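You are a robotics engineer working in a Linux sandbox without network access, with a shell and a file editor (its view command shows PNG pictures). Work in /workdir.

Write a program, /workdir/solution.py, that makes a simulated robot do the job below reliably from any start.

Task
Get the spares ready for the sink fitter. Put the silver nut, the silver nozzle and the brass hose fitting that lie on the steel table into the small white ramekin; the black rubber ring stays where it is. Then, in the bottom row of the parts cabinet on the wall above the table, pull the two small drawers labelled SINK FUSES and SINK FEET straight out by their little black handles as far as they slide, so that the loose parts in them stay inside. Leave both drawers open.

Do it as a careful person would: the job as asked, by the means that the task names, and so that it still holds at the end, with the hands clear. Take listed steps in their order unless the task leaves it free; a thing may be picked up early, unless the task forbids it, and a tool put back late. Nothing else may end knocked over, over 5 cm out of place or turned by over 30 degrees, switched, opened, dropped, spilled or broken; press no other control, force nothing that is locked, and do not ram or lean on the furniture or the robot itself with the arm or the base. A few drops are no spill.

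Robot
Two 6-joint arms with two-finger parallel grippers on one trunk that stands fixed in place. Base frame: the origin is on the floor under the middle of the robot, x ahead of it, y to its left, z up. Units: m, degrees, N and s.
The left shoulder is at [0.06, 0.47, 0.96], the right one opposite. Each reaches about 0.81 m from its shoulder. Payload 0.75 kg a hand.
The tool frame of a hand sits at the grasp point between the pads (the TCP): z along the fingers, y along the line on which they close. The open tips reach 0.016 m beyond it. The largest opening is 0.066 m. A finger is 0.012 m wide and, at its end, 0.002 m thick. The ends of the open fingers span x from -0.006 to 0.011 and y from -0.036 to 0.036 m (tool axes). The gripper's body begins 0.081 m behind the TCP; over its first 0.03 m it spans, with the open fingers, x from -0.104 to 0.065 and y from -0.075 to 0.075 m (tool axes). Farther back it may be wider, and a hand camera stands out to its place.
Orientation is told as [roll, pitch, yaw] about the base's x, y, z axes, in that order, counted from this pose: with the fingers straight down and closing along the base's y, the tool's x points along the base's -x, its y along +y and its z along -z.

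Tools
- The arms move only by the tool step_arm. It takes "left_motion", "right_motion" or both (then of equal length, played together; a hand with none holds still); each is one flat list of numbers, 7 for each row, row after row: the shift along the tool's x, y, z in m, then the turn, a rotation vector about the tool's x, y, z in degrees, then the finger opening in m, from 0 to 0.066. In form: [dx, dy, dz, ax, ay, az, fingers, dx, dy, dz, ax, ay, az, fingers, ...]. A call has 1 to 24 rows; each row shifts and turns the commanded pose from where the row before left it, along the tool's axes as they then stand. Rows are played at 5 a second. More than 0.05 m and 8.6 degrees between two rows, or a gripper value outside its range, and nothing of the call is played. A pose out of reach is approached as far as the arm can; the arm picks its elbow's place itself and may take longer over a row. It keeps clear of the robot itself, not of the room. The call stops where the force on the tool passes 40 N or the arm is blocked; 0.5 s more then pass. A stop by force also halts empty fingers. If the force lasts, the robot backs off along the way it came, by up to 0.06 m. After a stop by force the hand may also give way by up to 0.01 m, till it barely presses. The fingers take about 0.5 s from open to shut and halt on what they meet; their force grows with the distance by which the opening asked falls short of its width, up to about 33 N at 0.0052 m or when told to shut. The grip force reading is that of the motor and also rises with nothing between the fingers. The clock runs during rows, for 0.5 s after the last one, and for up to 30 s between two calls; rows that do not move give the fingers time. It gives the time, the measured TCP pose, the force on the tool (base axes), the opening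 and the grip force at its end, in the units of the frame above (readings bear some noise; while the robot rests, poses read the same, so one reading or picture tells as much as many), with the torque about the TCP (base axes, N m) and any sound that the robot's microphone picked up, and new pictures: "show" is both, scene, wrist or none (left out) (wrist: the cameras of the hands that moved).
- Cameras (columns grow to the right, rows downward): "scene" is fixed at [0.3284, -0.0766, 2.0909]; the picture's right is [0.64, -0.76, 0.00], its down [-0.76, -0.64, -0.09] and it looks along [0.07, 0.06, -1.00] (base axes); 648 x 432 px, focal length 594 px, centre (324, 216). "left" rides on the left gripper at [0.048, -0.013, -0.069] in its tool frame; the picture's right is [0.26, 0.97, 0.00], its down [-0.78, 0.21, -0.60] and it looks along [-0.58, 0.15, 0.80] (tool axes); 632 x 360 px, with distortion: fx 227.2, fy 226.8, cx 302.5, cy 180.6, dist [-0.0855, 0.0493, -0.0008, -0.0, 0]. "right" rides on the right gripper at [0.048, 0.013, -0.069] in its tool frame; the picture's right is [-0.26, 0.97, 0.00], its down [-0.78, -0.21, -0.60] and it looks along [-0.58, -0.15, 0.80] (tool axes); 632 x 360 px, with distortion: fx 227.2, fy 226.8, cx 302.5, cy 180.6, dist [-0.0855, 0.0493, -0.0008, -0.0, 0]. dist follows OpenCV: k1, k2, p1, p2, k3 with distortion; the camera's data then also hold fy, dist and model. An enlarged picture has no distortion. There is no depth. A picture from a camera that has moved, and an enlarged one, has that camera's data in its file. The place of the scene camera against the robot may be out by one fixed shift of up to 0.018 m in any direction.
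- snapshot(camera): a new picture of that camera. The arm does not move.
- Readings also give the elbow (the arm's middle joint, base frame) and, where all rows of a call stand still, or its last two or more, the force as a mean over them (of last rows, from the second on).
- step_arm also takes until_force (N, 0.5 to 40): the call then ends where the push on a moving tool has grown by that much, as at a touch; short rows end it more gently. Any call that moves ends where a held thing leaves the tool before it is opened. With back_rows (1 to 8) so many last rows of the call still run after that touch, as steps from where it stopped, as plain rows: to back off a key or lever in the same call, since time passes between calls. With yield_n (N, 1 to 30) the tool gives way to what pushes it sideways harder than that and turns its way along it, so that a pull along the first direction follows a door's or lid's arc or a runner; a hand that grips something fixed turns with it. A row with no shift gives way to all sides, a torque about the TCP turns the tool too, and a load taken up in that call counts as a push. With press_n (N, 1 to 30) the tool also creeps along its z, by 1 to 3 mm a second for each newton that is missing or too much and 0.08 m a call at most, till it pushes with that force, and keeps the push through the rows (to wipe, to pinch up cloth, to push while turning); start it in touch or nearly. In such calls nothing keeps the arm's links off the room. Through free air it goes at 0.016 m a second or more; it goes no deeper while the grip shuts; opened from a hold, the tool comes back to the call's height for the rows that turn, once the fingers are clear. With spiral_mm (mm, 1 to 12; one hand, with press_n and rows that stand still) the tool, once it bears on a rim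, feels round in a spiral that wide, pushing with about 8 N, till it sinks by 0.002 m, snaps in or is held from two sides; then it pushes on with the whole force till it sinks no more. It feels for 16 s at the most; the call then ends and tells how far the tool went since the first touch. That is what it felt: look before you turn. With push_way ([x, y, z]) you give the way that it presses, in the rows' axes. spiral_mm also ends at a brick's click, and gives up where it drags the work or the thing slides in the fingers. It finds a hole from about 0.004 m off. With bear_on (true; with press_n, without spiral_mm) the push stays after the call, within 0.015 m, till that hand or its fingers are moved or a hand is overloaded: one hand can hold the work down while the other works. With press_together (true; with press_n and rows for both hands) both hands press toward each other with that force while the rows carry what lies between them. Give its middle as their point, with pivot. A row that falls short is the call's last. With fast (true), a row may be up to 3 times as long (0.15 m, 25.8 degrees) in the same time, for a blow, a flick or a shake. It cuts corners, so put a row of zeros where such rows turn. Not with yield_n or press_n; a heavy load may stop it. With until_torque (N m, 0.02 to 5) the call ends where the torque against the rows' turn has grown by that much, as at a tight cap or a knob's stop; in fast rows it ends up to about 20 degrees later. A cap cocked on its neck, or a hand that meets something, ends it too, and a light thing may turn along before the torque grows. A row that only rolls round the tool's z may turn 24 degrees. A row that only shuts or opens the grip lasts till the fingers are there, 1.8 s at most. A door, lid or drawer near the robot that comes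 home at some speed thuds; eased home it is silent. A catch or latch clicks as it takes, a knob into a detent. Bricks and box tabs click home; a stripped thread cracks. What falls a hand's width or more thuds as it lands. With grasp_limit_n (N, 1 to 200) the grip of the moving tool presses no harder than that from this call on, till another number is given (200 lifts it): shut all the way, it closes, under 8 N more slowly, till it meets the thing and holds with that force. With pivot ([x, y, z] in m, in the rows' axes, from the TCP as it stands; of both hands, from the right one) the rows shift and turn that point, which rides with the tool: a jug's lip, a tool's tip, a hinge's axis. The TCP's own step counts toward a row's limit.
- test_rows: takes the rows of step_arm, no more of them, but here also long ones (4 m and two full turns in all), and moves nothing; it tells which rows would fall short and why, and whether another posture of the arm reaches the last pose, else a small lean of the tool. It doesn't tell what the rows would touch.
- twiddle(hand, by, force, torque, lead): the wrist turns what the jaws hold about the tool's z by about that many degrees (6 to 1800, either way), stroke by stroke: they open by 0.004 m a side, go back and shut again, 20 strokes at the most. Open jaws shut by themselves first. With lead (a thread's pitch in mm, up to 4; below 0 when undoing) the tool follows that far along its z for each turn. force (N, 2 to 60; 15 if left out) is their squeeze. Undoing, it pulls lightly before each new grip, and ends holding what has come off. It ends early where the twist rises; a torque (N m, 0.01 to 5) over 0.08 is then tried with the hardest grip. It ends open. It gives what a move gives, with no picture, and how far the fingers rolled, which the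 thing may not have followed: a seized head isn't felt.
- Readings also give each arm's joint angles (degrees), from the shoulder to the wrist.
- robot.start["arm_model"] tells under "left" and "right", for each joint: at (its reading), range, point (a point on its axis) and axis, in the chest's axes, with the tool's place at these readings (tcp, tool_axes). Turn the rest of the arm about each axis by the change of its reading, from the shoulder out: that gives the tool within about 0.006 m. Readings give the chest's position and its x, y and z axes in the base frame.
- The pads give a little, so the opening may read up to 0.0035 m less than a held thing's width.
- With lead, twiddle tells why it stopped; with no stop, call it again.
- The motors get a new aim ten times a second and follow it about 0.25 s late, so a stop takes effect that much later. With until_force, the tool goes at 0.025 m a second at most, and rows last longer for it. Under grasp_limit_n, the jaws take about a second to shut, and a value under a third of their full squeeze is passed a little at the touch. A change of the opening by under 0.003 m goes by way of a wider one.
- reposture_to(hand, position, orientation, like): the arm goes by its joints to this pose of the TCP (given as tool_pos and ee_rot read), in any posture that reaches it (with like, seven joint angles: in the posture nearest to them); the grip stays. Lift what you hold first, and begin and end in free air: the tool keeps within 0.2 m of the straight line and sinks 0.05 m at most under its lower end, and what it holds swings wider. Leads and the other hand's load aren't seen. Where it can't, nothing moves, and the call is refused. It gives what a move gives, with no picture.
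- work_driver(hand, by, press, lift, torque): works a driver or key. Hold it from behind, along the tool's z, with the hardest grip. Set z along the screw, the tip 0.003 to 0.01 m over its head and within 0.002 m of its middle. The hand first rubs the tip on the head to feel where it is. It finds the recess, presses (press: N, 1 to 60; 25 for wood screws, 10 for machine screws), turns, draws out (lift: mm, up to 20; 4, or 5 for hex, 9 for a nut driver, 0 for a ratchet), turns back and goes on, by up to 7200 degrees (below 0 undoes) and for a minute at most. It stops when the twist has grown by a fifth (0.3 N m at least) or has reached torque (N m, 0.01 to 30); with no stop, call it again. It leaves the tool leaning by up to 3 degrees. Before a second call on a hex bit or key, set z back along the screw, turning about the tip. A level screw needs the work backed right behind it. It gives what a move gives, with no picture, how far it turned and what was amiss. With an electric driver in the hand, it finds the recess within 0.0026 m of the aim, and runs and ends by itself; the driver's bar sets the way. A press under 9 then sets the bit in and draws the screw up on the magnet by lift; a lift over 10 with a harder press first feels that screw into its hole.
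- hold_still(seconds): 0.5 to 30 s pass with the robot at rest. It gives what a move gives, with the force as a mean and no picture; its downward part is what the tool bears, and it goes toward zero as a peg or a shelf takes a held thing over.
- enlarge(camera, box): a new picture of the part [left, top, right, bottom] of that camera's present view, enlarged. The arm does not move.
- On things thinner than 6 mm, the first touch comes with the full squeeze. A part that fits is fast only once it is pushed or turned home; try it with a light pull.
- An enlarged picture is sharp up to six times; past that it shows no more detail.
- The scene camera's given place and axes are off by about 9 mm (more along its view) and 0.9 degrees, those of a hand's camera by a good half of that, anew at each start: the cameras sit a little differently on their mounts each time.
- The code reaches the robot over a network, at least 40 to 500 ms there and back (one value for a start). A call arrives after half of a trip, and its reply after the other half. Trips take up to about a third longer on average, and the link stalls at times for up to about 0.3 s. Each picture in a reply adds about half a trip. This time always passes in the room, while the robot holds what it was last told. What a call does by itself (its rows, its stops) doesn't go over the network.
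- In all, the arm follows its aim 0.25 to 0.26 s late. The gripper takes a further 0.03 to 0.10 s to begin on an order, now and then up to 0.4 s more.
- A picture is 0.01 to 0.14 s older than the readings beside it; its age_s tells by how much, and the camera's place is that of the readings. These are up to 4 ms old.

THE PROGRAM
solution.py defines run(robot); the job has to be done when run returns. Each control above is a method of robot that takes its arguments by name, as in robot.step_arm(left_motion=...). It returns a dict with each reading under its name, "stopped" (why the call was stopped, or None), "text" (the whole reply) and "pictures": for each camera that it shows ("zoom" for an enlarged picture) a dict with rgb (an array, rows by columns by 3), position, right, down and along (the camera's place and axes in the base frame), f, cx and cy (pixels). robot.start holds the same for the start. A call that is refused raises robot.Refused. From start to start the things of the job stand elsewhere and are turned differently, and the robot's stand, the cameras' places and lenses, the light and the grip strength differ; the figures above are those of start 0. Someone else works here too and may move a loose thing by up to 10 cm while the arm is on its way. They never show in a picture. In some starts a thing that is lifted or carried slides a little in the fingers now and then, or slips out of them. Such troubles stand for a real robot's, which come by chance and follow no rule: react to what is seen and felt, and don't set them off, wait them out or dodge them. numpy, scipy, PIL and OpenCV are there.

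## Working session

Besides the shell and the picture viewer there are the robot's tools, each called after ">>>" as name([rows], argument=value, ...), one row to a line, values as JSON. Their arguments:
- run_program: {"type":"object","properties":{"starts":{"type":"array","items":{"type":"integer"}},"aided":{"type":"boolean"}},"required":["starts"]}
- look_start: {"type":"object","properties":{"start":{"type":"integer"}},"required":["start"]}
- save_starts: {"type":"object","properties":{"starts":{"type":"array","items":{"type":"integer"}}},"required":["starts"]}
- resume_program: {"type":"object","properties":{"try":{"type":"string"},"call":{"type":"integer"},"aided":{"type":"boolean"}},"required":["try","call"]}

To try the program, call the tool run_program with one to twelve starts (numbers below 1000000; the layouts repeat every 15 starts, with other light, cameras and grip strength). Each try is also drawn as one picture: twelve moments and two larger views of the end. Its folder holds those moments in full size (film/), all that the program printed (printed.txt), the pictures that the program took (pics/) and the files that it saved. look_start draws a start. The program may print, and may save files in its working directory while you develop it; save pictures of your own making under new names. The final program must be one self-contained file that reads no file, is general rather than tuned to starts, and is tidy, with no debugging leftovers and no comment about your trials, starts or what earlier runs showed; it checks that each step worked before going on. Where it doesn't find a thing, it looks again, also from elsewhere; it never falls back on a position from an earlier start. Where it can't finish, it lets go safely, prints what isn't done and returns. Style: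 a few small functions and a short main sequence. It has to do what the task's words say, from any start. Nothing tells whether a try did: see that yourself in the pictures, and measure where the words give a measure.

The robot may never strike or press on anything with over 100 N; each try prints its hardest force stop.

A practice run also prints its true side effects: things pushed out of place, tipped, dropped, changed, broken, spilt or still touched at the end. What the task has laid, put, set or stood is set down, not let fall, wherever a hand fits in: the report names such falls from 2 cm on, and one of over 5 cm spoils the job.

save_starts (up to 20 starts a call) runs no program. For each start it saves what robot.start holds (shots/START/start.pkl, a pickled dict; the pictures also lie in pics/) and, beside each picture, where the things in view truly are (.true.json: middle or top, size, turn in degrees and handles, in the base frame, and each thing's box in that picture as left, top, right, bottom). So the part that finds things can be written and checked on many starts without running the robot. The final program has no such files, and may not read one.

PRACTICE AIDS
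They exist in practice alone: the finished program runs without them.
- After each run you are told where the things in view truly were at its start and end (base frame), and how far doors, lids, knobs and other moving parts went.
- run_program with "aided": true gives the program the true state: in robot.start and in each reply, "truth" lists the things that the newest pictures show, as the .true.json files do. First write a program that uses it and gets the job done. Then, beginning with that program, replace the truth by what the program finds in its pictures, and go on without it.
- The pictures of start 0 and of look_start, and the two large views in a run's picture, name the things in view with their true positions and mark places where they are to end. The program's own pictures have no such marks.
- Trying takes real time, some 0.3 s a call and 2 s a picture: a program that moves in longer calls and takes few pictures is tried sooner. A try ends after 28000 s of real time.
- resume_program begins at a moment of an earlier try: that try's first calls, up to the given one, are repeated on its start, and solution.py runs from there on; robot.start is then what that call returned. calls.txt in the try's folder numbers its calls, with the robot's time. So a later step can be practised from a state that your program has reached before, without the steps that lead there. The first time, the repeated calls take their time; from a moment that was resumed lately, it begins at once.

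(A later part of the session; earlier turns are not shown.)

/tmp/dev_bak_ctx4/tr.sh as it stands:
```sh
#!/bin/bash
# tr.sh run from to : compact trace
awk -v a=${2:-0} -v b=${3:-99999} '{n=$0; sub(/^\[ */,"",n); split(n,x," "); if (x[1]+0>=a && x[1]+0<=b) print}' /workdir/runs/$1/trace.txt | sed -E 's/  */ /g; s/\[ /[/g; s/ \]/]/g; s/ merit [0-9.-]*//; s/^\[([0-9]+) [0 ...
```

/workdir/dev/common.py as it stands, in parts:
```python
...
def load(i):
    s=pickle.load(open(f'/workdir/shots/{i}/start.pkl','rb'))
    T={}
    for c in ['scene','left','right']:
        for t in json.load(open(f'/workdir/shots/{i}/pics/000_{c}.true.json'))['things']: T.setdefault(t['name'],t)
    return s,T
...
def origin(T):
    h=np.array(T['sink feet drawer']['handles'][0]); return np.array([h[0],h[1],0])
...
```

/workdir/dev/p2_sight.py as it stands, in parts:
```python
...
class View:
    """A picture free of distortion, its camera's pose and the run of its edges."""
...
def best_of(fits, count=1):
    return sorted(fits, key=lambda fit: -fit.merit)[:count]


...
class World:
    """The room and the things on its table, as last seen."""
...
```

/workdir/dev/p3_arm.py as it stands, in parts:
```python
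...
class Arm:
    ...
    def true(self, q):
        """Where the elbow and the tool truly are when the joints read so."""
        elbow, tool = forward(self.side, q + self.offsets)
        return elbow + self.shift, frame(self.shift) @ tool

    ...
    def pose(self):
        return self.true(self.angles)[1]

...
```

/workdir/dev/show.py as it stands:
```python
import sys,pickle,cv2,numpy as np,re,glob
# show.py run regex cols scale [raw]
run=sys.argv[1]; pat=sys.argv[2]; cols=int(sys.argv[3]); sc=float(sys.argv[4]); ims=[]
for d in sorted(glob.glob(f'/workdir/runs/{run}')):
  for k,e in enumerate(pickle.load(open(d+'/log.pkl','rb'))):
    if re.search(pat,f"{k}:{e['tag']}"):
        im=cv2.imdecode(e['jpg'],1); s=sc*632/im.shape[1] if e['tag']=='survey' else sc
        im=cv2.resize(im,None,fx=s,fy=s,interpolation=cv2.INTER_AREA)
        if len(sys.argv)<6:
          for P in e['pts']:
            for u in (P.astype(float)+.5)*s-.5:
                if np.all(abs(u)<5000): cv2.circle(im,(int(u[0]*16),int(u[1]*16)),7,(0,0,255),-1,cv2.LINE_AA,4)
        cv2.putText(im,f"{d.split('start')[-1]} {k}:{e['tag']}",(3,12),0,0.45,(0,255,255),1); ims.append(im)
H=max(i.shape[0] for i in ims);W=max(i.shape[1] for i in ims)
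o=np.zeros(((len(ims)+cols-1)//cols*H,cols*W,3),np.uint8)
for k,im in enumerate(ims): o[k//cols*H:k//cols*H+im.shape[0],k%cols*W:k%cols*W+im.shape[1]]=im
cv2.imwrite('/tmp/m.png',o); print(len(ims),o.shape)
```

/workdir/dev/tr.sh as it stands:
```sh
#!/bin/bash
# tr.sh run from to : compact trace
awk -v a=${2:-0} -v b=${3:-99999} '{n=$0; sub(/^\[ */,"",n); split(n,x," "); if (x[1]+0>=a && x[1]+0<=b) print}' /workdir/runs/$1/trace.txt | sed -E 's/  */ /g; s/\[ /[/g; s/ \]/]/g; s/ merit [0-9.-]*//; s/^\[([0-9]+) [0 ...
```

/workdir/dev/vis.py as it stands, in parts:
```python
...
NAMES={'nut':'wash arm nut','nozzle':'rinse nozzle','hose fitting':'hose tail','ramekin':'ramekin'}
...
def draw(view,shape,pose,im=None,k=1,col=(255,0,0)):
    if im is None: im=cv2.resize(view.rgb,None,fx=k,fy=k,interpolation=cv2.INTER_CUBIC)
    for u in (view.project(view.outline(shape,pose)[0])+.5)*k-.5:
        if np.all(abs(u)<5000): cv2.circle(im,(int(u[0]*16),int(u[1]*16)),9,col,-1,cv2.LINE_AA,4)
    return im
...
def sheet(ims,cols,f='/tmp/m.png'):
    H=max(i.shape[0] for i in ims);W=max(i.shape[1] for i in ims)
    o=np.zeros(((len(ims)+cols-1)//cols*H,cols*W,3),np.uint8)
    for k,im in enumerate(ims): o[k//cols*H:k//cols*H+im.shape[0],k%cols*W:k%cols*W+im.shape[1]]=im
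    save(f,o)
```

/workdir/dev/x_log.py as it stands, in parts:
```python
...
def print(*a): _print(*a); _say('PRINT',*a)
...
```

```bash
cd /workdir/dev; ./tr.sh 019_start280 | grep -E 'FAULT|dropped|held thing|SOUND|STOP|PRINT|survey|spot|LETGO|TRUTH|==|travel|detour' | cut -c1-230
```

```text
0 ## FAULT ['nodrawers', None]
2 travel right at [151.4 -218.8 1055.9] pitch 75 q [70 -16 107 0 74 -0] miss [-2.3 1.2 -4.5] lead [-0.9 0.8 10.6] F [1.2, 2.1, -9.7] w 0.0661 bend 108
3 travel left at [151.4 218.8 1055.9] pitch 75 q [-70 -16 107 -0 74 0] miss [0.2 0.2 0.6] lead [-1.3 1.1 1] F [3.2, -7.9, 6.1] w 0.066 bend 107
14 survey#0 cpu 7s rame 0.71 e[36 -35]; ring 0.67; nut 0.66 e[36 -35]; hose 0.46 e[33 -33]; nozz 0.56 e[37 -36]
14 == pick_up left ['nut']
16 travel left at [390.8 -38.7 987.6] pitch 65 q [-57 47 44 -2 65 4] miss [3.7 2.8 -9.4] lead [2.4 -2.2 5.3] F [-12.4, 17.6, -4.1] w 0.0464 bend 43
19 spot False offsets [0 0 0 0 0 0] shift [0 0 0]
20 travel left at [151.4 218.8 1055.9] pitch 75 q [-70 -16 107 -0 74 0] miss [1.8 2 4.8] lead [-4.5 1.8 2.6] F [5.4, -8.6, 3.6] w 0.0464 bend 107
31 survey#4 cpu 7s rame 0.71 e[36 -35]; ring 0.68; nut 0.67 e[36 -35]; hose 0.46 e[33 -33]; nozz 0.56 e[36 -36]
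32 travel left at [477.6 52.8 979.1] pitch 65 q [-46 43 52 3 60 -7] miss [-3.7 -3.6 -9.6] lead [2.7 -0 2.7] F [-14.6, 14.8, -3.9] w 0.0464 bend 52
34 spot True offsets [0.3 -1.2 -1.6 0.1 -2.9 -0.3] shift [6.4 -4.7 1.4]
35 travel left at [458.3 6.4 952.8] pitch 60 q [-48 45 59 -8 53 16] miss [2 3.1 -3.4] lead [-2.9 -2.3 -2.1] F [2.6, -1.2, 5.8] w 0.0464 bend 59
44 STOP stopped in row 4 (left hand): the force on the tool passed its limit at 40 N (the readings are from after the stop); the commanded pose is now the measured one | 
45 STOP stopped in row 5 (left hand): the force on the tool passed its limit at 40 N (the readings are from after the stop); the commanded pose is now the measured one | 
46 STOP stopped in row 5 (left hand): the force on the tool passed its limit at 40 N (the readings are from after the stop); the commanded pose is now the measured one | 
47 STOP stopped in row 5 (left hand): the force on the tool passed its limit at 40 N (the readings are from after the stop); the commanded pose is now the measured one | 
50 STOP stopped in row 6 (left hand): the force on the tool passed its limit at 53 N (the readings are from after the stop); the commanded pose is now the measured one | 
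51 STOP stopped in row 3 (left hand): the force on the tool passed its limit at 40 N (the readings are from after the stop); the commanded pose is now the measured one | 
52 STOP stopped in row 6 (left hand): the force on the tool passed its limit at 52 N (the readings are from after the stop); the commanded pose is now the measured one | 
53 STOP stopped in row 6 (left hand): the force on the tool passed its limit at 42 N (the readings are from after the stop); the commanded pose is now the measured one | 
57 STOP stopped in row 5 (left hand): the force on the tool passed its limit at 40 N (the readings are from after the stop); the commanded pose is now the measured one | 
58 STOP stopped in row 4 (left hand): the force on the tool passed its limit at 40 N (the readings are from after the stop); the commanded pose is now the measured one | 
59 STOP stopped in row 4 (left hand): the force on the tool passed its limit at 40 N (the readings are from after the stop); the commanded pose is now the measured one | 
63 STOP stopped in row 4 (left hand): the force on the tool passed its limit at 40 N (the readings are from after the stop); the commanded pose is now the measured one | 
64 STOP stopped in row 4 (left hand): the force on the tool passed its limit at 40 N (the readings are from after the stop); the commanded pose is now the measured one | 
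65 STOP stopped in row 6 (left hand): the force on the tool passed its limit at 40 N (the readings are from after the stop); the commanded pose is now the measured one | 
69 PRINT the fingers missed the nut
70 travel left at [159 211.6 1072.7] pitch 69 q [-70 -16 107 0 74 0] miss [6.2 4.1 -17] lead [-1.9 2.1 1.9] F [5.9, -8.7, 4.4] w 0.0462 bend 109
81 survey#13 cpu 7s rame 0.71 e[36 -35]; ring 0.67; nut 0.67 e[34 -32]; hose 0.46 e[33 -32]; nozz 0.56 e[37 -36]
81 == pick_up left ['nut']
83 travel left at [354.6 -28.9 987.6] pitch 65 q [-59 42 57 -2 62 4] miss [3.6 -0.2 -5.4] lead [-0.5 -1.7 -6] F [-10.6, 14.7, -2.4] w 0.0462 bend 56
85 spot False offsets [0.2 -2.6 -0.4 0.9 -2.6 -1.1] shift [1.9 -3.8 -0.7]
86 travel left at [159 211.6 1072.7] pitch 69 q [-70 -16 107 0 74 0] miss [-4.3 0.3 1] lead [1 3.4 0.5] F [4.5, -8.9, 3.7] w 0.0462 bend 108
97 survey#16 cpu 6s rame 0.71 e[36 -35]; ring 0.67; nut 0.67 e[35 -32]; hose 0.47 e[32 -32]; nozz 0.56 e[36 -36]
98 travel left at [445.1 59 979.1] pitch 65 q [-48 38 64 2 59 -6] miss [4.2 6.7 -6.7] lead [4 -0.4 -6] F [-11.6, 12.6, -1.1] w 0.0462 bend 64
99 spot True offsets [0.6 -2.5 -0.6 0.3 -0.3 -6.2] shift [18.4 -27.3 -28.6]
100 travel left at [423.7 5.7 962.8] pitch 65 q [-52 37 63 -0 58 7] miss [3.5 -0.1 -2.7] lead [-0.9 -2.2 14.1] F [-0.5, 0.5, -6.7] w 0.0462 bend 62
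117 ## FAULT ['ramekin', 'nut', [0.04, -0.03]]
117 == put_in_ramekin left []
117 detour via [4 -8 7 -7 -9 13] least gap 23
118 travel left at [637.2 43.4 966] pitch 45 q [-39 54 43 10 41 -11] miss [-0.3 -1 -0.6] lead [2.9 1.6 -4.5] F [-19.7, 16.2, -3.8] w 0.0141 bend 43
120 spot False offsets [1.8 -0.7 -3.5 0.4 2.4 -4] shift [16.6 -36.9 -24]
120 detour via [1 -2 3 -4 -3 2] least gap 23
121 travel left at [548.8 14.9 997.6] pitch 60 q [-42 51 37 -4 65 10] miss [3.5 0.9 -10.3] lead [-1.7 -2.6 4.8] F [-11.9, 10.9, -7.0] w 0.0141 bend 37
123 spot False offsets [1.8 -0.7 -3.5 0.4 2.4 -4] shift [16.6 -36.9 -24]
125 travel left at [178.1 183.6 1054.5] pitch 73 q [-70 -16 107 0 74 0] miss [-1.2 3.3 10.4] lead [-0.7 1.2 0.8] F [2.1, -8.3, 4.4] w 0.0141 bend 107
136 survey#26 cpu 5s rame 0.71 e[36 -35]; ring 0.68; hose 0.46 e[33 -33]; nozz 0.56 e[36 -36]
138 travel left at [522.7 26.1 1000.1] pitch 65 q [-45 47 40 3 69 -3] miss [3.3 1.9 -10.3] lead [2.4 0.4 -5.5] F [-18.0, 16.7, -6.4] w 0.0142 bend 40
139 spot True offsets [-0.9 -0.4 -2.4 -1.3 1 0.4] shift [45.3 -23 -16.5]
140 detour via [1 -2 3 -4 -3 2] least gap 17
141 travel left at [601.6 70.4 963.2] pitch 65 q [-36 52 39 2 66 -1] miss [-0.7 1.1 -5.1] lead [3 1.2 -5.2] F [-20.7, 14.5, -5.6] w 0.0142 bend 39
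147 LETGO nut believed [14.8 -7.4] gap 3 tilt 1 true [12 -6] gap 4 tilt 1
150 travel left at [196.1 217.9 1055.9] pitch 74 q [-70 -16 107 -0 74 -0] miss [-0.5 1.5 3.1] lead [-0.2 3.3 -0.1] F [4.5, -8.3, 4.2] w 0.0234 bend 108
161 survey#30 cpu 7s rame 0.71 e[36 -35]; ring 0.67; nut 0.61 IN e[39 -36]; hose 0.46 e[33 -33]; nozz 0.56 e[37 -36]
161 == pick_up left ['nozzle']
163 travel left at [581.6 37.1 978.6] pitch 60 q [-40 50 41 1 61 -1] miss [10.6 10.2 -10.3] lead [1.6 -0.6 -5.5] F [-18.5, 15.1, -2.7] w 0.0461 bend 40
164 spot True offsets [-4.4 0.4 -0.6 -0.8 -1.1 -0.3] shift [69.2 6.9 -0.8]
164 detour via [2 -1 -0 -7 1 15] least gap 29
165 travel left at [547.6 -10.6 956.4] pitch 50 q [-46 46 56 7 40 -9] miss [0.6 -0.9 -3.4] lead [-1.5 0.1 14.1] F [16.9, -17.2, 0.9] w 0.0461 bend 55
175 ## FAULT ['ramekin', 'nozzle', [-0.02, 0.01]]
175 == put_in_ramekin left []
175 detour via [7 -5 4 -23 -1 12] least gap 22
176 travel left at [567.1 95.3 967.2] pitch 75 q [-34 49 41 -6 77 29] miss [0.9 2.1 -0.7] lead [-0 -1.3 -1.6] F [-9.6, 5.6, -3.1] w 0.0124 bend 42
178 spot True offsets [-2.5 0.7 -1.5 -1.3 0.1 1.4] shift [32.8 0.6 -1.3]
180 travel left at [562.9 92.5 967] pitch 70 q [-37 49 41 2 70 -4] miss [0.7 -0.8 6.3] lead [1.6 -1 -5.7] F [-11.4, 9.3, -2.4] w 0.0124 bend 41
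185 TRUTH MOVED wash arm nut [-3 3 0] tilt 0
185 TRUTH MOVED ramekin [-4 2 0] tilt 0
186 LETGO nozzle believed [-15.9 14.4] gap 1 tilt 19 true [-15 12] gap 0 tilt 19
189 travel left at [169.3 204.5 1061.4] pitch 74 q [-70 -16 107 -0 74 0] miss [1.8 0.9 8.7] lead [-2.1 3 -0.8] F [5.0, -9.0, 4.8] w 0.0219 bend 106
200 survey#39 cpu 8s rame 0.66 e[36 -35]; ring 0.68; nut 0.62 IN e[39 -36]; hose 0.47 e[33 -33]; nozz 0.65 IN e[37 -35]
200 == pick_up left ['hose fitting']
202 travel left at [506.5 -15.7 984.8] pitch 60 q [-49 51 39 6 62 -11] miss [7.5 3.8 -8.3] lead [1.1 0.9 -6.7] F [-17.8, 19.8, -5.0] w 0.0456 bend 37
203 spot True offsets [-1.4 0.6 -1 -1 -0.3 0.8] shift [44.7 -17.6 -1.3]
204 travel left at [480.1 -60.3 964.4] pitch 50 q [-53 44 58 4 39 -5] miss [-0.3 0.6 -5.1] lead [-2.2 0.9 14] F [13.6, -18.7, 0.5] w 0.0456 bend 59
216 ## FAULT ['ramekin', 'hose fitting', [0.05, -0.06]]
216 == put_in_ramekin left []
216 detour via [9 -12 20 -25 -17 17] least gap 18
217 travel left at [625.8 12.9 971.7] pitch 45 q [-37 52 45 -10 40 14] miss [-1.2 1.4 1.6] lead [1.1 -2.1 -5.5] F [-18.5, 13.9, -3.3] w 0.0116 bend 45
219 spot False offsets [-0.8 0.4 -0.8 -1.4 -0.1 1.8] shift [42.9 -22.2 -1]
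219 detour via [1 -3 3 -2 -5 2] least gap 19
220 travel left at [632.5 98 987.6] pitch 60 q [-32 50 39 -2 61 4] miss [0.7 0.9 -5.1] lead [3.4 0.8 -0.3] F [-19.0, 11.3, -6.6] w 0.0116 bend 40
222 spot False offsets [-0.8 0.4 -0.8 -1.4 -0.1 1.8] shift [42.9 -22.2 -1]
224 travel left at [187.9 190.3 1058.2] pitch 74 q [-70 -16 107 0 74 0] miss [2.1 -1.7 9.7] lead [-1.5 2.8 1.4] F [4.8, -9.7, 4.3] w 0.0115 bend 106
235 survey#48 cpu 6s rame 0.66 e[36 -35]; ring 0.70; nut 0.62 IN e[38 -36]; nozz 0.66 IN e[38 -35]
237 travel left at [528.9 19.8 1000.1] pitch 65 q [-47 47 41 11 70 -25] miss [1.7 2.6 -9] lead [2.6 0.6 -5.1] F [-12.0, 11.0, -3.8] w 0.0115 bend 40
238 spot True offsets [-1 0.4 -0.6 -1.7 -0.5 2.4] shift [45.2 -21.7 1.2]
239 detour via [10 -10 21 -32 -15 18] least gap 19
241 travel left at [578.2 73.6 971.4] pitch 45 q [-25 52 44 -43 72 78] miss [0.7 0.5 -5.3] lead [1.1 1.6 -4.7] F [-21.6, 9.4, -3.5] w 0.0115 bend 44
247 LETGO hose fitting believed [-10.2 -16.7] gap 11 tilt 6 true [-12 -15] gap 9 tilt 5
248 TRUTH MOVED wash arm nut [5 2 -2] tilt 0
250 travel left at [189 191.6 1058.4] pitch 74 q [-70 -16 107 0 74 0] miss [0.1 1 7.4] lead [1.4 1.7 1.7] F [5.0, -9.5, 4.0] w 0.0203 bend 107
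261 survey#52 cpu 10s rame 0.68 e[37 -35]; ring 0.68; nut 0.60 IN e[38 -36]; hose 0.51 IN t25 e[34 -35]; nozz 0.67 IN e[38 -35]
261 PRINT Not done: SINK FUSES is not fully open; SINK FEET is not fully open.
```

```bash
cd /workdir/dev; export OMP_NUM_THREADS=1 OPENBLAS_NUM_THREADS=1; ./tr.sh 019_start280 0 100 | grep -E 'room|find#|track#|spot|calibrate' | cut -c1-200; grep -h ' room ' ../runs/019*/trace.txt ../runs/018*/trace.txt; grep -h 'survey#0' ../runs/01[5-9]*/trace.txt | cut -c1-120; cat t_room.py; cat vis.py; ls ../runs/019_start280 ../runs/019_start280/pics | head -30; python3 show.py '019_start280' '^(2|3|5|6|7|8|9|14|17):' 3 0.8
```

```text
0 room [498.1 -177.5 0] 43.5
17 calibrate#1 left 0.97 mount [3.2 4.8 -4.2]
18 find#2 nut r40 score 0.29 NONE shift [25 -43.9 -20] tilt 138.6
19 find#3 nut r60 score 0.67 NONE shift [-38.7 38.1 -1.6] tilt 0.8
19 spot False offsets [0 0 0 0 0 0] shift [0 0 0]
33 find#5 nut r50 score 0.49 shift [-26.3 21.2 -29.8] tilt 141.9
34 find#6 nut r60 score 0.70 NONE shift [-35.1 33.8 -2.6] tilt 0.6
34 spot True offsets [0.3 -1.2 -1.6 0.1 -2.9 -0.3] shift [6.4 -4.7 1.4]
37 track#7 nut r16 score 0.29 shift [7.6 -10.4 -4.9] tilt 141.8
43 track#8 nut r8 score 0.48 shift [-1.9 -2.3 -4] tilt 141.4
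49 track#9 nut r4 score 0.37 shift [-4.4 3.4 -3.3] tilt 141.7
55 track#10 nut r4 score 0.36 shift [-2.4 5.1 2.2] tilt 141.7
61 track#11 nut r4 score 0.46 shift [2.1 -3.4 3.6] tilt 141.6
67 track#12 nut r4 score 0.51 shift [4.3 1 1.5] tilt 140.3
84 find#14 nut r20 score 0.35 shift [-0.6 19 4.4] tilt 171.0
85 find#15 nut r60 score 0.64 shift [-22 23.4 29.8] tilt 5.7
85 spot False offsets [0.2 -2.6 -0.4 0.9 -2.6 -1.1] shift [1.9 -3.8 -0.7]
99 find#17 nut r50 score 0.60 shift [-15.9 20 28.9] tilt 4.8
99 spot True offsets [0.6 -2.5 -0.6 0.3 -0.3 -6.2] shift [18.4 -27.3 -28.6]
[  0    0.0] room [ 485.1 -154.4    0. ] 44.6
[  0    0.0] room [ 483.5 -153.1    0. ] 45.1
[  0    0.0] room [ 511.2 -191.     0. ] 44.4
[  0    0.0] room [ 535.3 -224.1    0. ] 45.0
[  0    0.0] room [ 465.6 -144.5    0. ] 44.7
[  0    0.0] room [ 498.1 -177.5    0. ] 43.5
[  0    0.0] room [ 468.7 -160.4    0. ] 44.6
[  0    0.0] room [ 478.5 -156.5    0. ] 45.0
[  0    0.0] room [ 473.4 -163.5    0. ] 44.9
[  0    0.0] room [ 471.6 -155.1    0. ] 45.2
[  0    0.0] room [ 501.4 -185.2    0. ] 45.3
[  0    0.0] room [ 559.7 -236.6    0. ] 44.6
[  0    0.0] room [ 487.  -158.2    0. ] 45.7
[  0    0.0] room [ 486.3 -169.     0. ] 44.9
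[  0    0.0] room [ 453.8 -152.6    0. ] 44.6
[  0    0.0] room [ 462.4 -146.9    0. ] 45.6
[ 10   19.4] survey#0 cpu 6s rame 0.70 e[ -2. -10.]; ring 0.46; nut 0.67 e[  0. -12.]; hose 0.44 e[-2. -9.]; nozz 0.54 e
[  9   16.4] survey#0 cpu 6s rame 0.68 e[12. -8.]; ring 0.72; nut 0.65 e[12. -6.]; hose 0.50 e[ 9. -7.]; nozz 0.60 e[10.
[ 10   20.5] survey#0 cpu 6s rame 0.64 e[-8. -4.]; ring 0.66; nut 0.56 e[-3. -7.]; hose 0.48 e[-8. -3.]; nozz 0.58 e[-8.
[ 13   21.6] survey#0 cpu 6s rame 0.63 e[  1. -20.]; ring 0.71; nut 0.59 e[  2. -18.]; hose 0.54 e[  3. -18.]; nozz 0.59
[ 12   20.4] survey#0 cpu 6s rame 0.69 e[ 9. -1.]; ring 0.50; nut 0.58 e[12. -1.]; hose 0.54 e[10.  1.]; nozz 0.54 e[11.
[ 11   21.7] survey#0 cpu 6s rame 0.64 e[ 2. -2.]; ring 0.41; nut 0.62 e[6. 0.]; hose 0.62 e[-0. -1.]; nozz 0.55 e[ 4. -
[ 10   19.3] survey#0 cpu 6s rame 0.72 e[ 5. -6.]; nut 0.64 e[ 2. -3.]; hose 0.48 e[ 3. -2.]; nozz 0.62 e[ 6. -5.] | MIS
[ 12   21.8] survey#0 cpu 6s rame 0.75 e[-11.  -8.]; ring 0.45; nut 0.60 e[-12. -11.]; hose 0.47 e[-10.  -7.]; nozz 0.60
[ 11   21.2] survey#0 cpu 7s rame 0.68; ring 0.41; nut 0.63; hose 0.62; nozz 0.62
[ 10   21.1] survey#0 cpu 6s rame 0.67; ring 0.53; nut 0.55; hose 0.58; nozz 0.55
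[ 12   21.4] survey#0 cpu 7s rame 0.75; ring 0.74; nut 0.58; hose 0.58; nozz 0.64
[ 14   21.1] survey#0 cpu 7s rame 0.74; ring 0.70; nut 0.61; hose 0.63; nozz 0.56
[ 10   18.9] survey#0 cpu 6s rame 0.72; ring 0.70; nut 0.56; hose 0.46; nozz 0.61
[ 12   20.3] survey#0 cpu 7s rame 0.72; ring 0.75; nut 0.60; hose 0.65; nozz 0.53
[ 10   16.3] survey#0 cpu 6s rame 0.70; ring 0.71; nut 0.65; hose 0.52; nozz 0.64
[ 10   19.5] survey#0 cpu 6s rame 0.76; nut 0.56; hose 0.55; nozz 0.56 | MISSING ['ring']
[ 11   21.0] survey#0 cpu 7s rame 0.67 e[  2. -10.]; ring 0.42; nut 0.65 e[  2. -12.]; hose 0.66 e[ -2. -11.]; nozz 0.64
[ 12   20.2] survey#0 cpu 8s rame 0.70 e[-7.  0.]; ring 0.55; nut 0.51 e[-2. -1.]; hose 0.49 e[-5.  0.]; nozz 0.58 e[-4.
[ 12   22.2] survey#0 cpu 6s rame 0.70 e[-12.   6.]; ring 0.71; nut 0.58 e[-10.   5.]; hose 0.61 e[-16.   6.]; nozz 0.51
[ 10   18.2] survey#0 cpu 7s rame 0.67 e[ 12. -12.]; ring 0.71; nut 0.58 e[ 16. -10.]; hose 0.49 e[ 10. -11.]; nozz 0.52
[ 10   20.1] survey#0 cpu 6s rame 0.61 e[10. -2.]; ring 0.48; nut 0.60 e[14. -4.]; hose 0.49 e[ 8. -2.]; nozz 0.50 e[12.
[ 14   20.4] survey#0 cpu 6s rame 0.74 e[ 17. -22.]; ring 0.69; nut 0.68 e[ 17. -23.]; hose 0.45 e[ 16. -20.]; nozz 0.50
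[ 12   20.0] survey#0 cpu 7s rame 0.74 e[-22.   0.]; ring 0.44; nut 0.51 e[-24.  -2.]; hose 0.56 e[-22.  -1.]; nozz 0.42
[ 10   21.3] survey#0 cpu 7s rame 0.72 e[-17.   9.]; ring 0.61; nut 0.65 e[-15.   7.]; hose 0.63 e[-16.   7.]; nozz 0.52
[ 11   17.6] survey#0 cpu 6s rame 0.67 e[9. 1.]; ring 0.45; nut 0.52 e[13.  0.]; hose 0.58 e[6. 3.]; nozz 0.63 e[6. 4.]
[ 13   18.5] survey#0 cpu 6s rame 0.55 e[6. 2.]; ring 0.72; nut 0.60 e[6. 3.]; hose 0.52 e[6. 3.]; nozz 0.56 e[6. 2.]
[ 12   19.7] survey#0 cpu 6s rame 0.68 e[ 2. -1.]; ring 0.75; nut 0.63 e[ 0. -0.]; hose 0.58 e[-3. -4.]; nozz 0.62 e[-3.
[ 11   18.0] survey#0 cpu 7s rame 0.63 e[-14.   1.]; ring 0.72; nut 0.64 e[-11.   2.]; hose 0.50 e[-15.   1.]; nozz 0.56
[ 12   17.9] survey#0 cpu 6s rame 0.72 e[-11.  10.]; ring 0.49; nut 0.62 e[-11.   8.]; hose 0.48 e[-12.  13.]; nozz 0.55
[ 14   17.9] survey#0 cpu 7s rame 0.71 e[ 36. -35.]; ring 0.67; nut 0.66 e[ 36. -35.]; hose 0.46 e[ 33. -33.]; nozz 0.56
[ 11   18.0] survey#0 cpu 6s rame 0.62 e[-7. -5.]; ring 0.54; nut 0.54 e[-5. -7.]; hose 0.51 e[-8. -5.]; nozz 0.61 e[-4.
[ 10   17.7] survey#0 cpu 5s rame 0.65 e[ 2. -1.]; ring 0.51; nut 0.63 e[ 3. -1.]; hose 0.51 e[ 2. -1.]; nozz 0.58 e[ 2.
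import sys; sys.path.insert(0,'/workdir/dev')
from vis import *
ims=[]
for i in map(int,sys.argv[1:]):
    s,T=load(i); t=time.time(); room,cor,sc=find_room(s['pictures']['scene'])
    print(i,round(sc,2),((room[:3,3]-origin(T))@RC*1000).round(1),np.degrees(np.arctan2(room[1,0],room[0,0])).round(1),'tilt',np.degrees(cor[:2,2]).round(1),'dz',round((apply(cor,s['pictures']['scene']['position'])-s['pictures']['scene']['position'])[2]*1000),round(time.time()-t,1),flush=True)
    ims.append(draw(View(s['pictures']['scene'],cor),table_and_cabinet,room,k=1.2))
sheet(ims[:4],2,f'/tmp/r{sys.argv[1]}.png')
import sys,pickle,time,re,glob
for _f in ('p1_model','p2_sight','p3_arm','p4_job'): exec(compile(open(f'/workdir/dev/{_f}.py').read(),f'/workdir/dev/{_f}.py','exec'))
from common import load,origin,RC,save
np.set_printoptions(suppress=True,linewidth=200)
NAMES={'nut':'wash arm nut','nozzle':'rinse nozzle','hose fitting':'hose tail','ramekin':'ramekin'}
def entries(runs,pat=''):
    for d in sorted(glob.glob(f'/workdir/runs/{runs}')):
        try: L=pickle.load(open(d+'/log.pkl','rb'))
        except FileNotFoundError: continue
        for k,e in enumerate(L):
            if re.search(pat,f"{k}:{e['tag']}"): e['id']=f"{d.split('/')[-1].replace('_start','_')}#{k}"; yield e
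def view_of(e):
    P=e['pose']; return View(dict(rgb=cv2.imdecode(e['jpg'],1)[...,::-1].copy(),f=e['f'],cx=e['centre'][0]+.5,cy=e['centre'][1]+.5,position=P[:3,3],right=P[:3,0],down=P[:3,1],along=P[:3,2]))
def draw(view,shape,pose,im=None,k=1,col=(255,0,0)):
    if im is None: im=cv2.resize(view.rgb,None,fx=k,fy=k,interpolation=cv2.INTER_CUBIC)
    for u in (view.project(view.outline(shape,pose)[0])+.5)*k-.5:
        if np.all(abs(u)<5000): cv2.circle(im,(int(u[0]*16),int(u[1]*16)),9,col,-1,cv2.LINE_AA,4)
    return im
def crop(view,shape,pose,size=260,rad=0.028,text='',over=True):
    c=apply(pose,[0,0,getattr(shape,'height',0)/2]); u=view.project(c); r=rad*view.f/((c-view.eye)@view.pose[:3,2]); k=size/2/r
    im=cv2.warpAffine(view.rgb,np.array([[k,0,size/2-k*u[0]],[0,k,size/2-k*u[1]]]),(size,size),flags=cv2.INTER_CUBIC)
    if over:
        for v in (view.project(view.outline(shape,pose)[0])-u)*k+size/2: cv2.circle(im,(int(v[0]*16),int(v[1]*16)),8,(255,0,0),-1,cv2.LINE_AA,4)
    cv2.putText(im,text,(2,12),0,0.42,(255,255,0),1); return im
def sheet(ims,cols,f='/tmp/m.png'):
    H=max(i.shape[0] for i in ims);W=max(i.shape[1] for i in ims)
    o=np.zeros(((len(ims)+cols-1)//cols*H,cols*W,3),np.uint8)
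    for k,im in enumerate(ims): o[k//cols*H:k//cols*H+im.shape[0],k%cols*W:k%cols*W+im.shape[1]]=im
    save(f,o)
../runs/019_start280:
calls.txt
film
film.png
log.pkl
pics
printed.txt
solution.py
trace.txt

../runs/019_start280/pics:
000_left.json
000_left.png
000_right.json
000_right.png
000_scene.json
000_scene.png
006_scene.json
006_scene.png
007_zoom.json
007_zoom.png
008_zoom.json
008_zoom.png
009_zoom.json
009_zoom.png
010_zoom.json
010_zoom.png
011_zoom.json
011_zoom.png
012_zoom.json
9 (858, 1518, 3)
```

View /tmp/m.png

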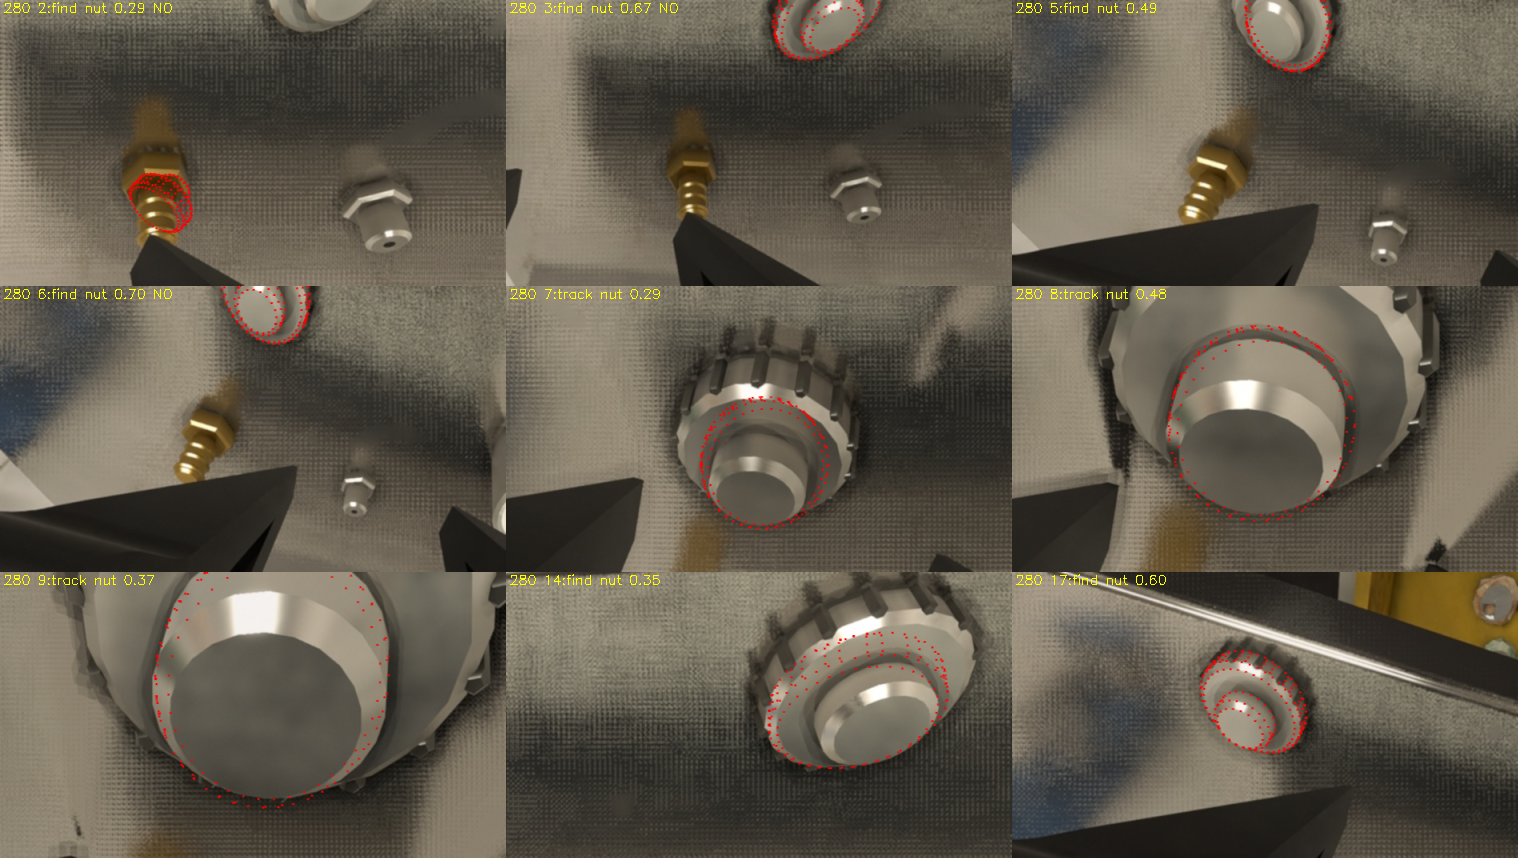

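>>> save_starts(starts=[280,271,273,274,276,278,282,284])

```text
shots/280: start.pkl, pics/000_scene.true.json, pics/000_right.true.json, pics/000_left.true.json
shots/271: start.pkl, pics/000_scene.true.json, pics/000_right.true.json, pics/000_left.true.json
shots/273: start.pkl, pics/000_scene.true.json, pics/000_right.true.json, pics/000_left.true.json
shots/274: start.pkl, pics/000_scene.true.json, pics/000_right.true.json, pics/000_left.true.json
shots/276: start.pkl, pics/000_scene.true.json, pics/000_right.true.json, pics/000_left.true.json
shots/278: start.pkl, pics/000_scene.true.json, pics/000_right.true.json, pics/000_left.true.json
shots/282: start.pkl, pics/000_scene.true.json, pics/000_right.true.json, pics/000_left.true.json
shots/284: start.pkl, pics/000_scene.true.json, pics/000_right.true.json, pics/000_left.true.json
```

```bash
cd /workdir/dev; export OMP_NUM_THREADS=1 OPENBLAS_NUM_THREADS=1; sed -n 40,70p common.py; cat > t_room2.py <<'E'
import sys; sys.path.insert(0,'/workdir/dev')
from vis import *
from multiprocessing import Pool
class R: pass
def one(i):
    s,T=load(i); r=R(); r.start=s; t=time.time(); F=[]
    old=View.fit
    def f(*a,**k): x=old(*a,**k); F.append(x); return x
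    View.fit=f
    w=World(r); View.fit=old
    p=s['pictures']['scene']; raw=View(p)
    # error at the parts: raw camera and corrected camera, by the true boxes' centres
    import json
    E=[];E0=[]
    for t_ in json.load(open(f'/workdir/shots/{i}/pics/000_scene.true.json'))['things']:
        if t_['name'] in NAMES.values() and 'box' in t_:
            b=t_['box']; u=np.array([b[0]+b[2],b[1]+b[3]])/2-.5
            for v,L in ((w.scene,E),(raw,E0)):
                d=v.pose[:3,:3]@np.r_[(u-v.centre)/v.f,1]; L.append((v.eye+d*(t_['centre'][2]-v.eye[2])/d[2]-t_['centre'])[:2])
    best=best_of(F[-5:],5)
    return f"{i} score {[round(float(b.score),2) for b in best]} room err {((w.room[:3,3]-origin(T))[:2]*1000).round()} yaw {np.degrees(np.arctan2(w.room[1,0],w.room[0,0])):.1f} tilt {np.degrees(w.correction[:2,2]).round(1)} dz {1000*(w.scene.eye-raw.eye)[2]:.0f} parts corrected {(np.median(E,0)*1000).round()} raw {(np.median(E0,0)*1000).round()}"
with Pool(4) as P:
    for l in P.imap(one,map(int,sys.argv[1:])): print(l,flush=True)
E
nproc; python3 t_room2.py 280 271 273 274 276 278 282 284 0 1 2 3 4 5 6 7 8 9 10 11 12 13 14 15 16 17 18 19
```

```text
            c=np.array(t['centre']); 
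            if t['name']!='ramekin': c[2]-=0.003
            P.append(c);U.append([(b[0]+b[2])/2,(b[1]+b[3])/2])
    P=np.array(P);U=np.array(U)
    f=lambda x: np.r_[((proj(adjust(p,x),P)-U)/0.7).ravel(),x[:3]/0.008,x[3:]/0.012]
    r=least_squares(f,np.zeros(6),x_scale=0.01)
    return adjust(p,r.x),r
1
280 score [0.59, 0.59, 0.58, 0.41, 0.25] room err [ 21. -22.] yaw 43.5 tilt [-0.9  1. ] dz -15 parts corrected [ 34. -34.] raw [ 16. -15.]
271 score [0.82, 0.82, 0.82, 0.37, 0.23] room err [8. 1.] yaw 44.6 tilt [0.  0.1] dz 15 parts corrected [8. 2.] raw [3. 8.]
273 score [0.59, 0.59, 0.59, 0.29, 0.26] room err [6. 2.] yaw 45.1 tilt [0.1 0.9] dz 12 parts corrected [5. 3.] raw [ 6. 21.]
274 score [0.72, 0.71, 0.71, 0.22, 0.14] room err [-1. -0.] yaw 44.4 tilt [ 0.1 -0.3] dz 13 parts corrected [-0. -1.] raw [-2. -9.]
276 score [0.75, 0.75, 0.75, 0.26, 0.23] room err [-13.   2.] yaw 45.0 tilt [ 0.3 -0.1] dz 3 parts corrected [-14.   2.] raw [-9. -1.]
278 score [0.76, 0.76, 0.76, 0.37, 0.27] room err [-11.  10.] yaw 44.7 tilt [-0.8  0.2] dz -15 parts corrected [-11.  11.] raw [-26.  10.]
282 score [0.76, 0.76, 0.76, 0.24, 0.22] room err [-8. -5.] yaw 44.6 tilt [-0.2  0.6] dz 12 parts corrected [-9. -3.] raw [-21.  12.]
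284 score [0.61, 0.61, 0.61, 0.31, 0.21] room err [ 1. -2.] yaw 45.0 tilt [0.3 0.3] dz 11 parts corrected [ 1. -1.] raw [6. 6.]
0 score [0.62, 0.62, 0.62, 0.27, 0.27] room err [ 4. -6.] yaw 45.0 tilt [0.2 0.1] dz 36 parts corrected [ 4. -5.] raw [ 3. -4.]
1 score [0.77, 0.77, 0.77, 0.24, 0.24] room err [ 4. -9.] yaw 44.8 tilt [0.5 0. ] dz 10 parts corrected [ 3. -8.] raw [13. -8.]
2 score [0.8, 0.8, 0.8, 0.43, 0.43] room err [-7. -0.] yaw 44.1 tilt [ 0.4 -0.3] dz -24 parts corrected [-6.  2.] raw [ 10. -14.]
3 score [0.67, 0.66, 0.66, 0.31, 0.24] room err [-12.  -1.] yaw 44.4 tilt [-0.   0.8] dz 18 parts corrected [-11.  -0.] raw [-12.  19.]
4 score [0.74, 0.74, 0.74, 0.39, 0.26] room err [-4. -3.] yaw 44.1 tilt [0.4 0.5] dz -4 parts corrected [-5. -4.] raw [5. 7.]
5 score [0.56, 0.56, 0.56, 0.31, 0.25] room err [1. 4.] yaw 44.9 tilt [0.1 0.4] dz -13 parts corrected [2. 5.] raw [ 2. 11.]
6 score [0.66, 0.66, 0.65, 0.22, 0.22] room err [ -2. -14.] yaw 44.0 tilt [-0.9  0.7] dz -16 parts corrected [  2. -12.] raw [-16.   4.]
7 score [0.79, 0.79, 0.79, 0.31, 0.22] room err [ 2. 11.] yaw 45.4 tilt [-0.5  0.8] dz 16 parts corrected [ 0. 12.] raw [-16.  36.]
8 score [0.8, 0.8, 0.79, 0.3, 0.25] room err [3. 5.] yaw 46.0 tilt [-0.5 -0.1] dz -2 parts corrected [0. 6.] raw [-11.   5.]
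9 score [0.72, 0.72, 0.72, 0.25, 0.22] room err [-6. -4.] yaw 44.8 tilt [-0.6 -0.6] dz 14 parts corrected [-7. -3.] raw [-27. -14.]
10 score [0.7, 0.7, 0.7, 0.21, 0.2] room err [ 8. -2.] yaw 44.8 tilt [-1.   0.7] dz -1 parts corrected [ 7. -2.] raw [-16.  11.]
11 score [0.73, 0.73, 0.73, 0.22, 0.2] room err [ 1. -9.] yaw 45.1 tilt [0.2 0.8] dz -6 parts corrected [  1. -10.] raw [8. 8.]
12 score [0.74, 0.74, 0.74, 0.2, 0.17] room err [-21.   1.] yaw 44.9 tilt [-0.5 -0.3] dz -13 parts corrected [-22.   2.] raw [-29.  -4.]
13 score [0.78, 0.77, 0.77, 0.31, 0.31] room err [-9. -8.] yaw 44.6 tilt [0.1 1.5] dz 7 parts corrected [-9. -9.] raw [-9. 23.]
14 score [0.79, 0.79, 0.79, 0.4, 0.36] room err [-5. -0.] yaw 44.4 tilt [ 0.3 -1.1] dz 8 parts corrected [-4.  1.] raw [  3. -24.]
15 score [0.61, 0.61, 0.61, 0.33, 0.22] room err [ 9. -9.] yaw 44.4 tilt [ 0.2 -0.5] dz 5 parts corrected [10. -8.] raw [ 14. -19.]
16 score [0.58, 0.58, 0.58, 0.35, 0.23] room err [ 8. -9.] yaw 45.5 tilt [-0.2  0.3] dz -7 parts corrected [ 15. -16.] raw [ 10. -11.]
17 score [0.75, 0.74, 0.74, 0.27, 0.25] room err [-9. -2.] yaw 45.3 tilt [0.1 0.3] dz 8 parts corrected [-11.  -2.] raw [-12.   5.]
18 score [0.75, 0.75, 0.75, 0.3, 0.3] room err [-8. 27.] yaw 45.9 tilt [0.7 0.5] dz 4 parts corrected [-12.  28.] raw [ 2. 39.]
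19 score [0.62, 0.62, 0.62, 0.3, 0.24] room err [-1.  3.] yaw 45.2 tilt [-0.   0.4] dz 14 parts corrected [-2.  4.] raw [-2. 13.]
```

```bash
cd /workdir/dev; export OMP_NUM_THREADS=1 OPENBLAS_NUM_THREADS=1; cat > /tmp/a.py <<'E'
import sys; sys.path.insert(0,'/workdir/dev')
from vis import *
class R: pass
ims=[]
for i in (280,16):
    s,T=load(i); r=R(); r.start=s; w=World(r)
    im=draw(w.scene,table_and_cabinet,w.room,k=2.5)
    ims.append(im[:,300:1300])
sheet(ims,2)
E
python3 /tmp/a.py
```

```text
(no output)
```

View /tmp/m.png

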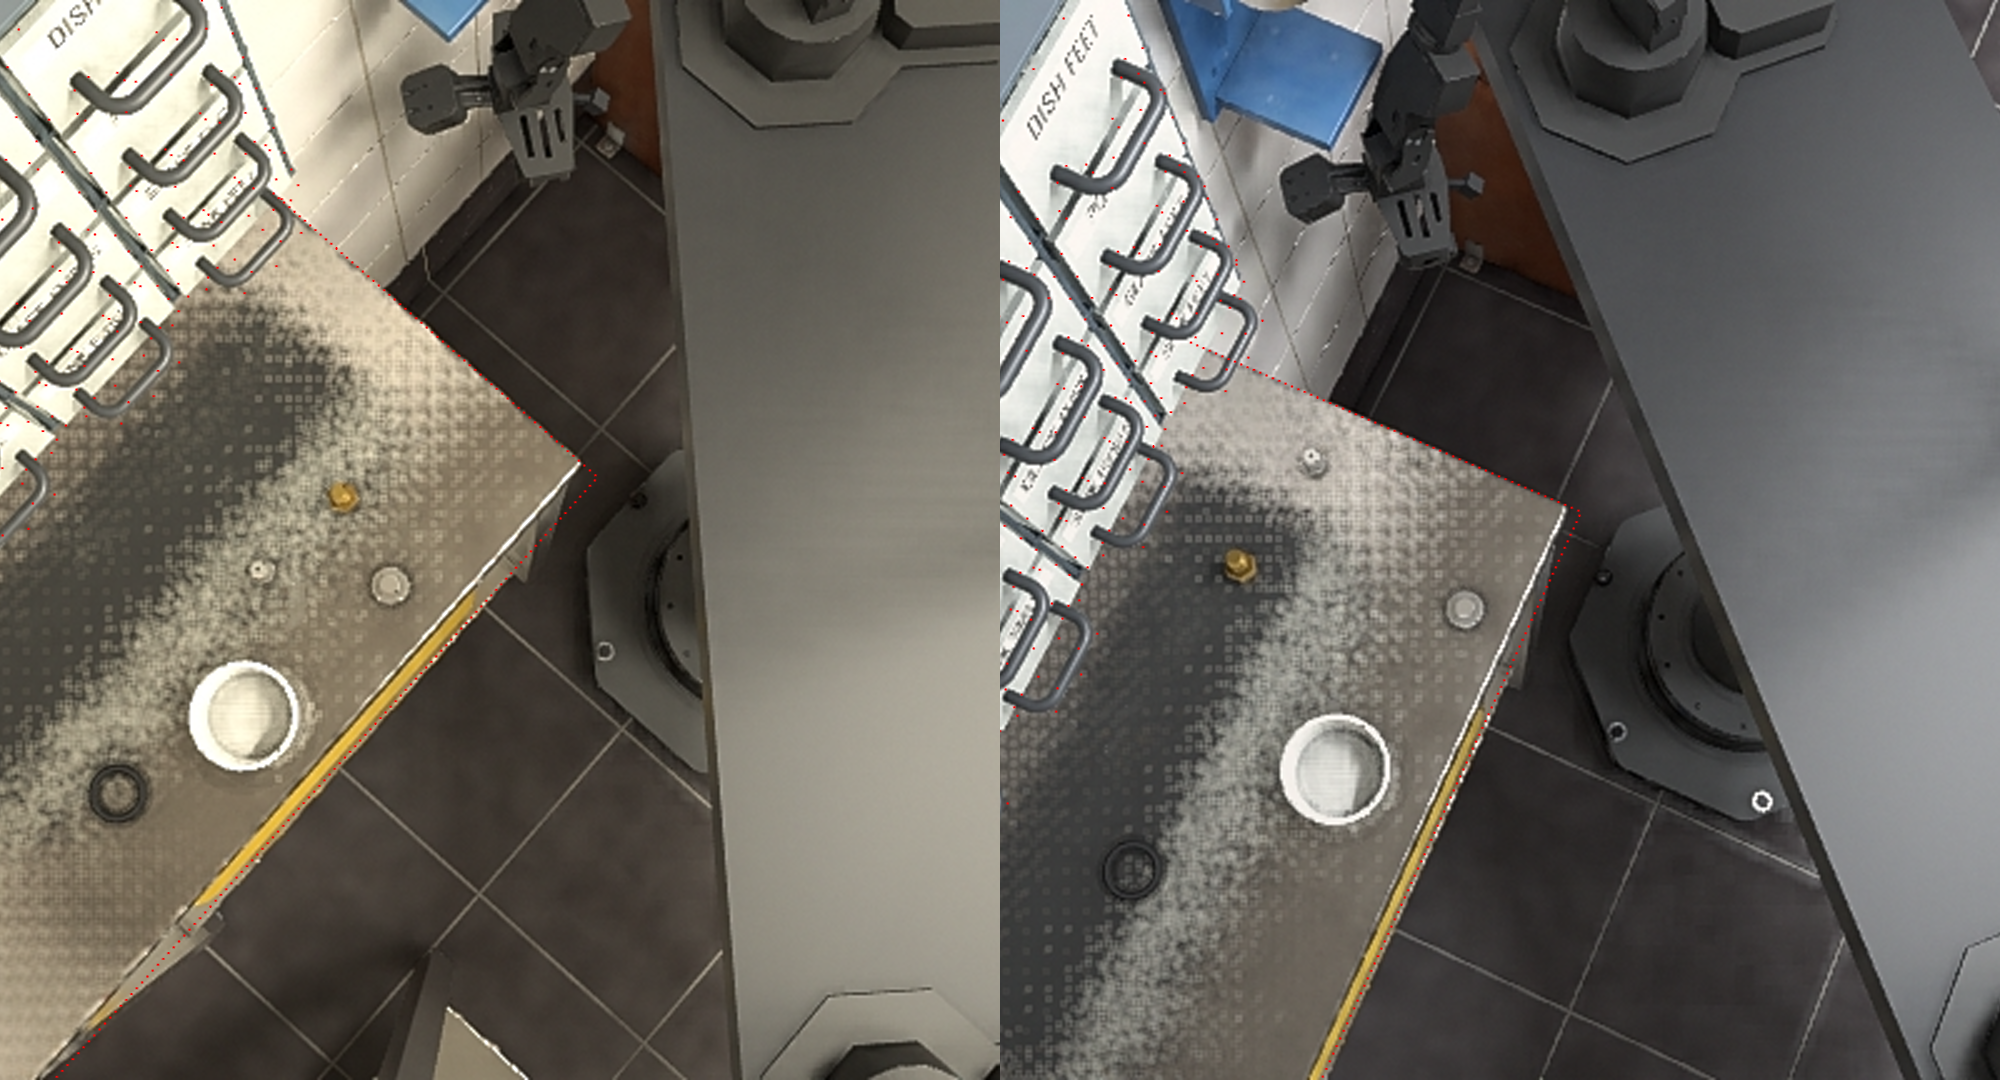

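>>> save_starts(starts=[300,301,302,303,304,305,306,307,308,309,310,311,312,313,314,315,316,317,318,319])

```text
shots/300: start.pkl, pics/000_scene.true.json, pics/000_right.true.json, pics/000_left.true.json
shots/301: start.pkl, pics/000_scene.true.json, pics/000_right.true.json, pics/000_left.true.json
shots/302: start.pkl, pics/000_scene.true.json, pics/000_right.true.json, pics/000_left.true.json
shots/303: start.pkl, pics/000_scene.true.json, pics/000_right.true.json, pics/000_left.true.json
shots/304: start.pkl, pics/000_scene.true.json, pics/000_right.true.json, pics/000_left.true.json
shots/305: start.pkl, pics/000_scene.true.json, pics/000_right.true.json, pics/000_left.true.json
shots/306: start.pkl, pics/000_scene.true.json, pics/000_right.true.json, pics/000_left.true.json
shots/307: start.pkl, pics/000_scene.true.json, pics/000_right.true.json, pics/000_left.true.json
shots/308: start.pkl, pics/000_scene.true.json, pics/000_right.true.json, pics/000_left.true.json
shots/309: start.pkl, pics/000_scene.true.json, pics/000_right.true.json, pics/000_left.true.json
shots/310: start.pkl, pics/000_scene.true.json, pics/000_right.true.json, pics/000_left.true.json
shots/311: start.pkl, pics/000_scene.true.json, pics/000_right.true.json, pics/000_left.true.json
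shots/312: start.pkl, pics/000_scene.true.json, pics/000_right.true.json, pics/000_left.true.json
shots/313: start.pkl, pics/000_scene.true.json, pics/000_right.true.json, pics/000_left.true.json
shots/314: start.pkl, pics/000_scene.true.json, pics/000_right.true.json, pics/000_left.true.json
shots/315: start.pkl, pics/000_scene.true.json, pics/000_right.true.json, pics/000_left.true.json
shots/316: start.pkl, pics/000_scene.true.json, pics/000_right.true.json, pics/000_left.true.json
shots/317: start.pkl, pics/000_scene.true.json, pics/000_right.true.json, pics/000_left.true.json
shots/318: start.pkl, pics/000_scene.true.json, pics/000_right.true.json, pics/000_left.true.json
shots/319: start.pkl, pics/000_scene.true.json, pics/000_right.true.json, pics/000_left.true.json
```

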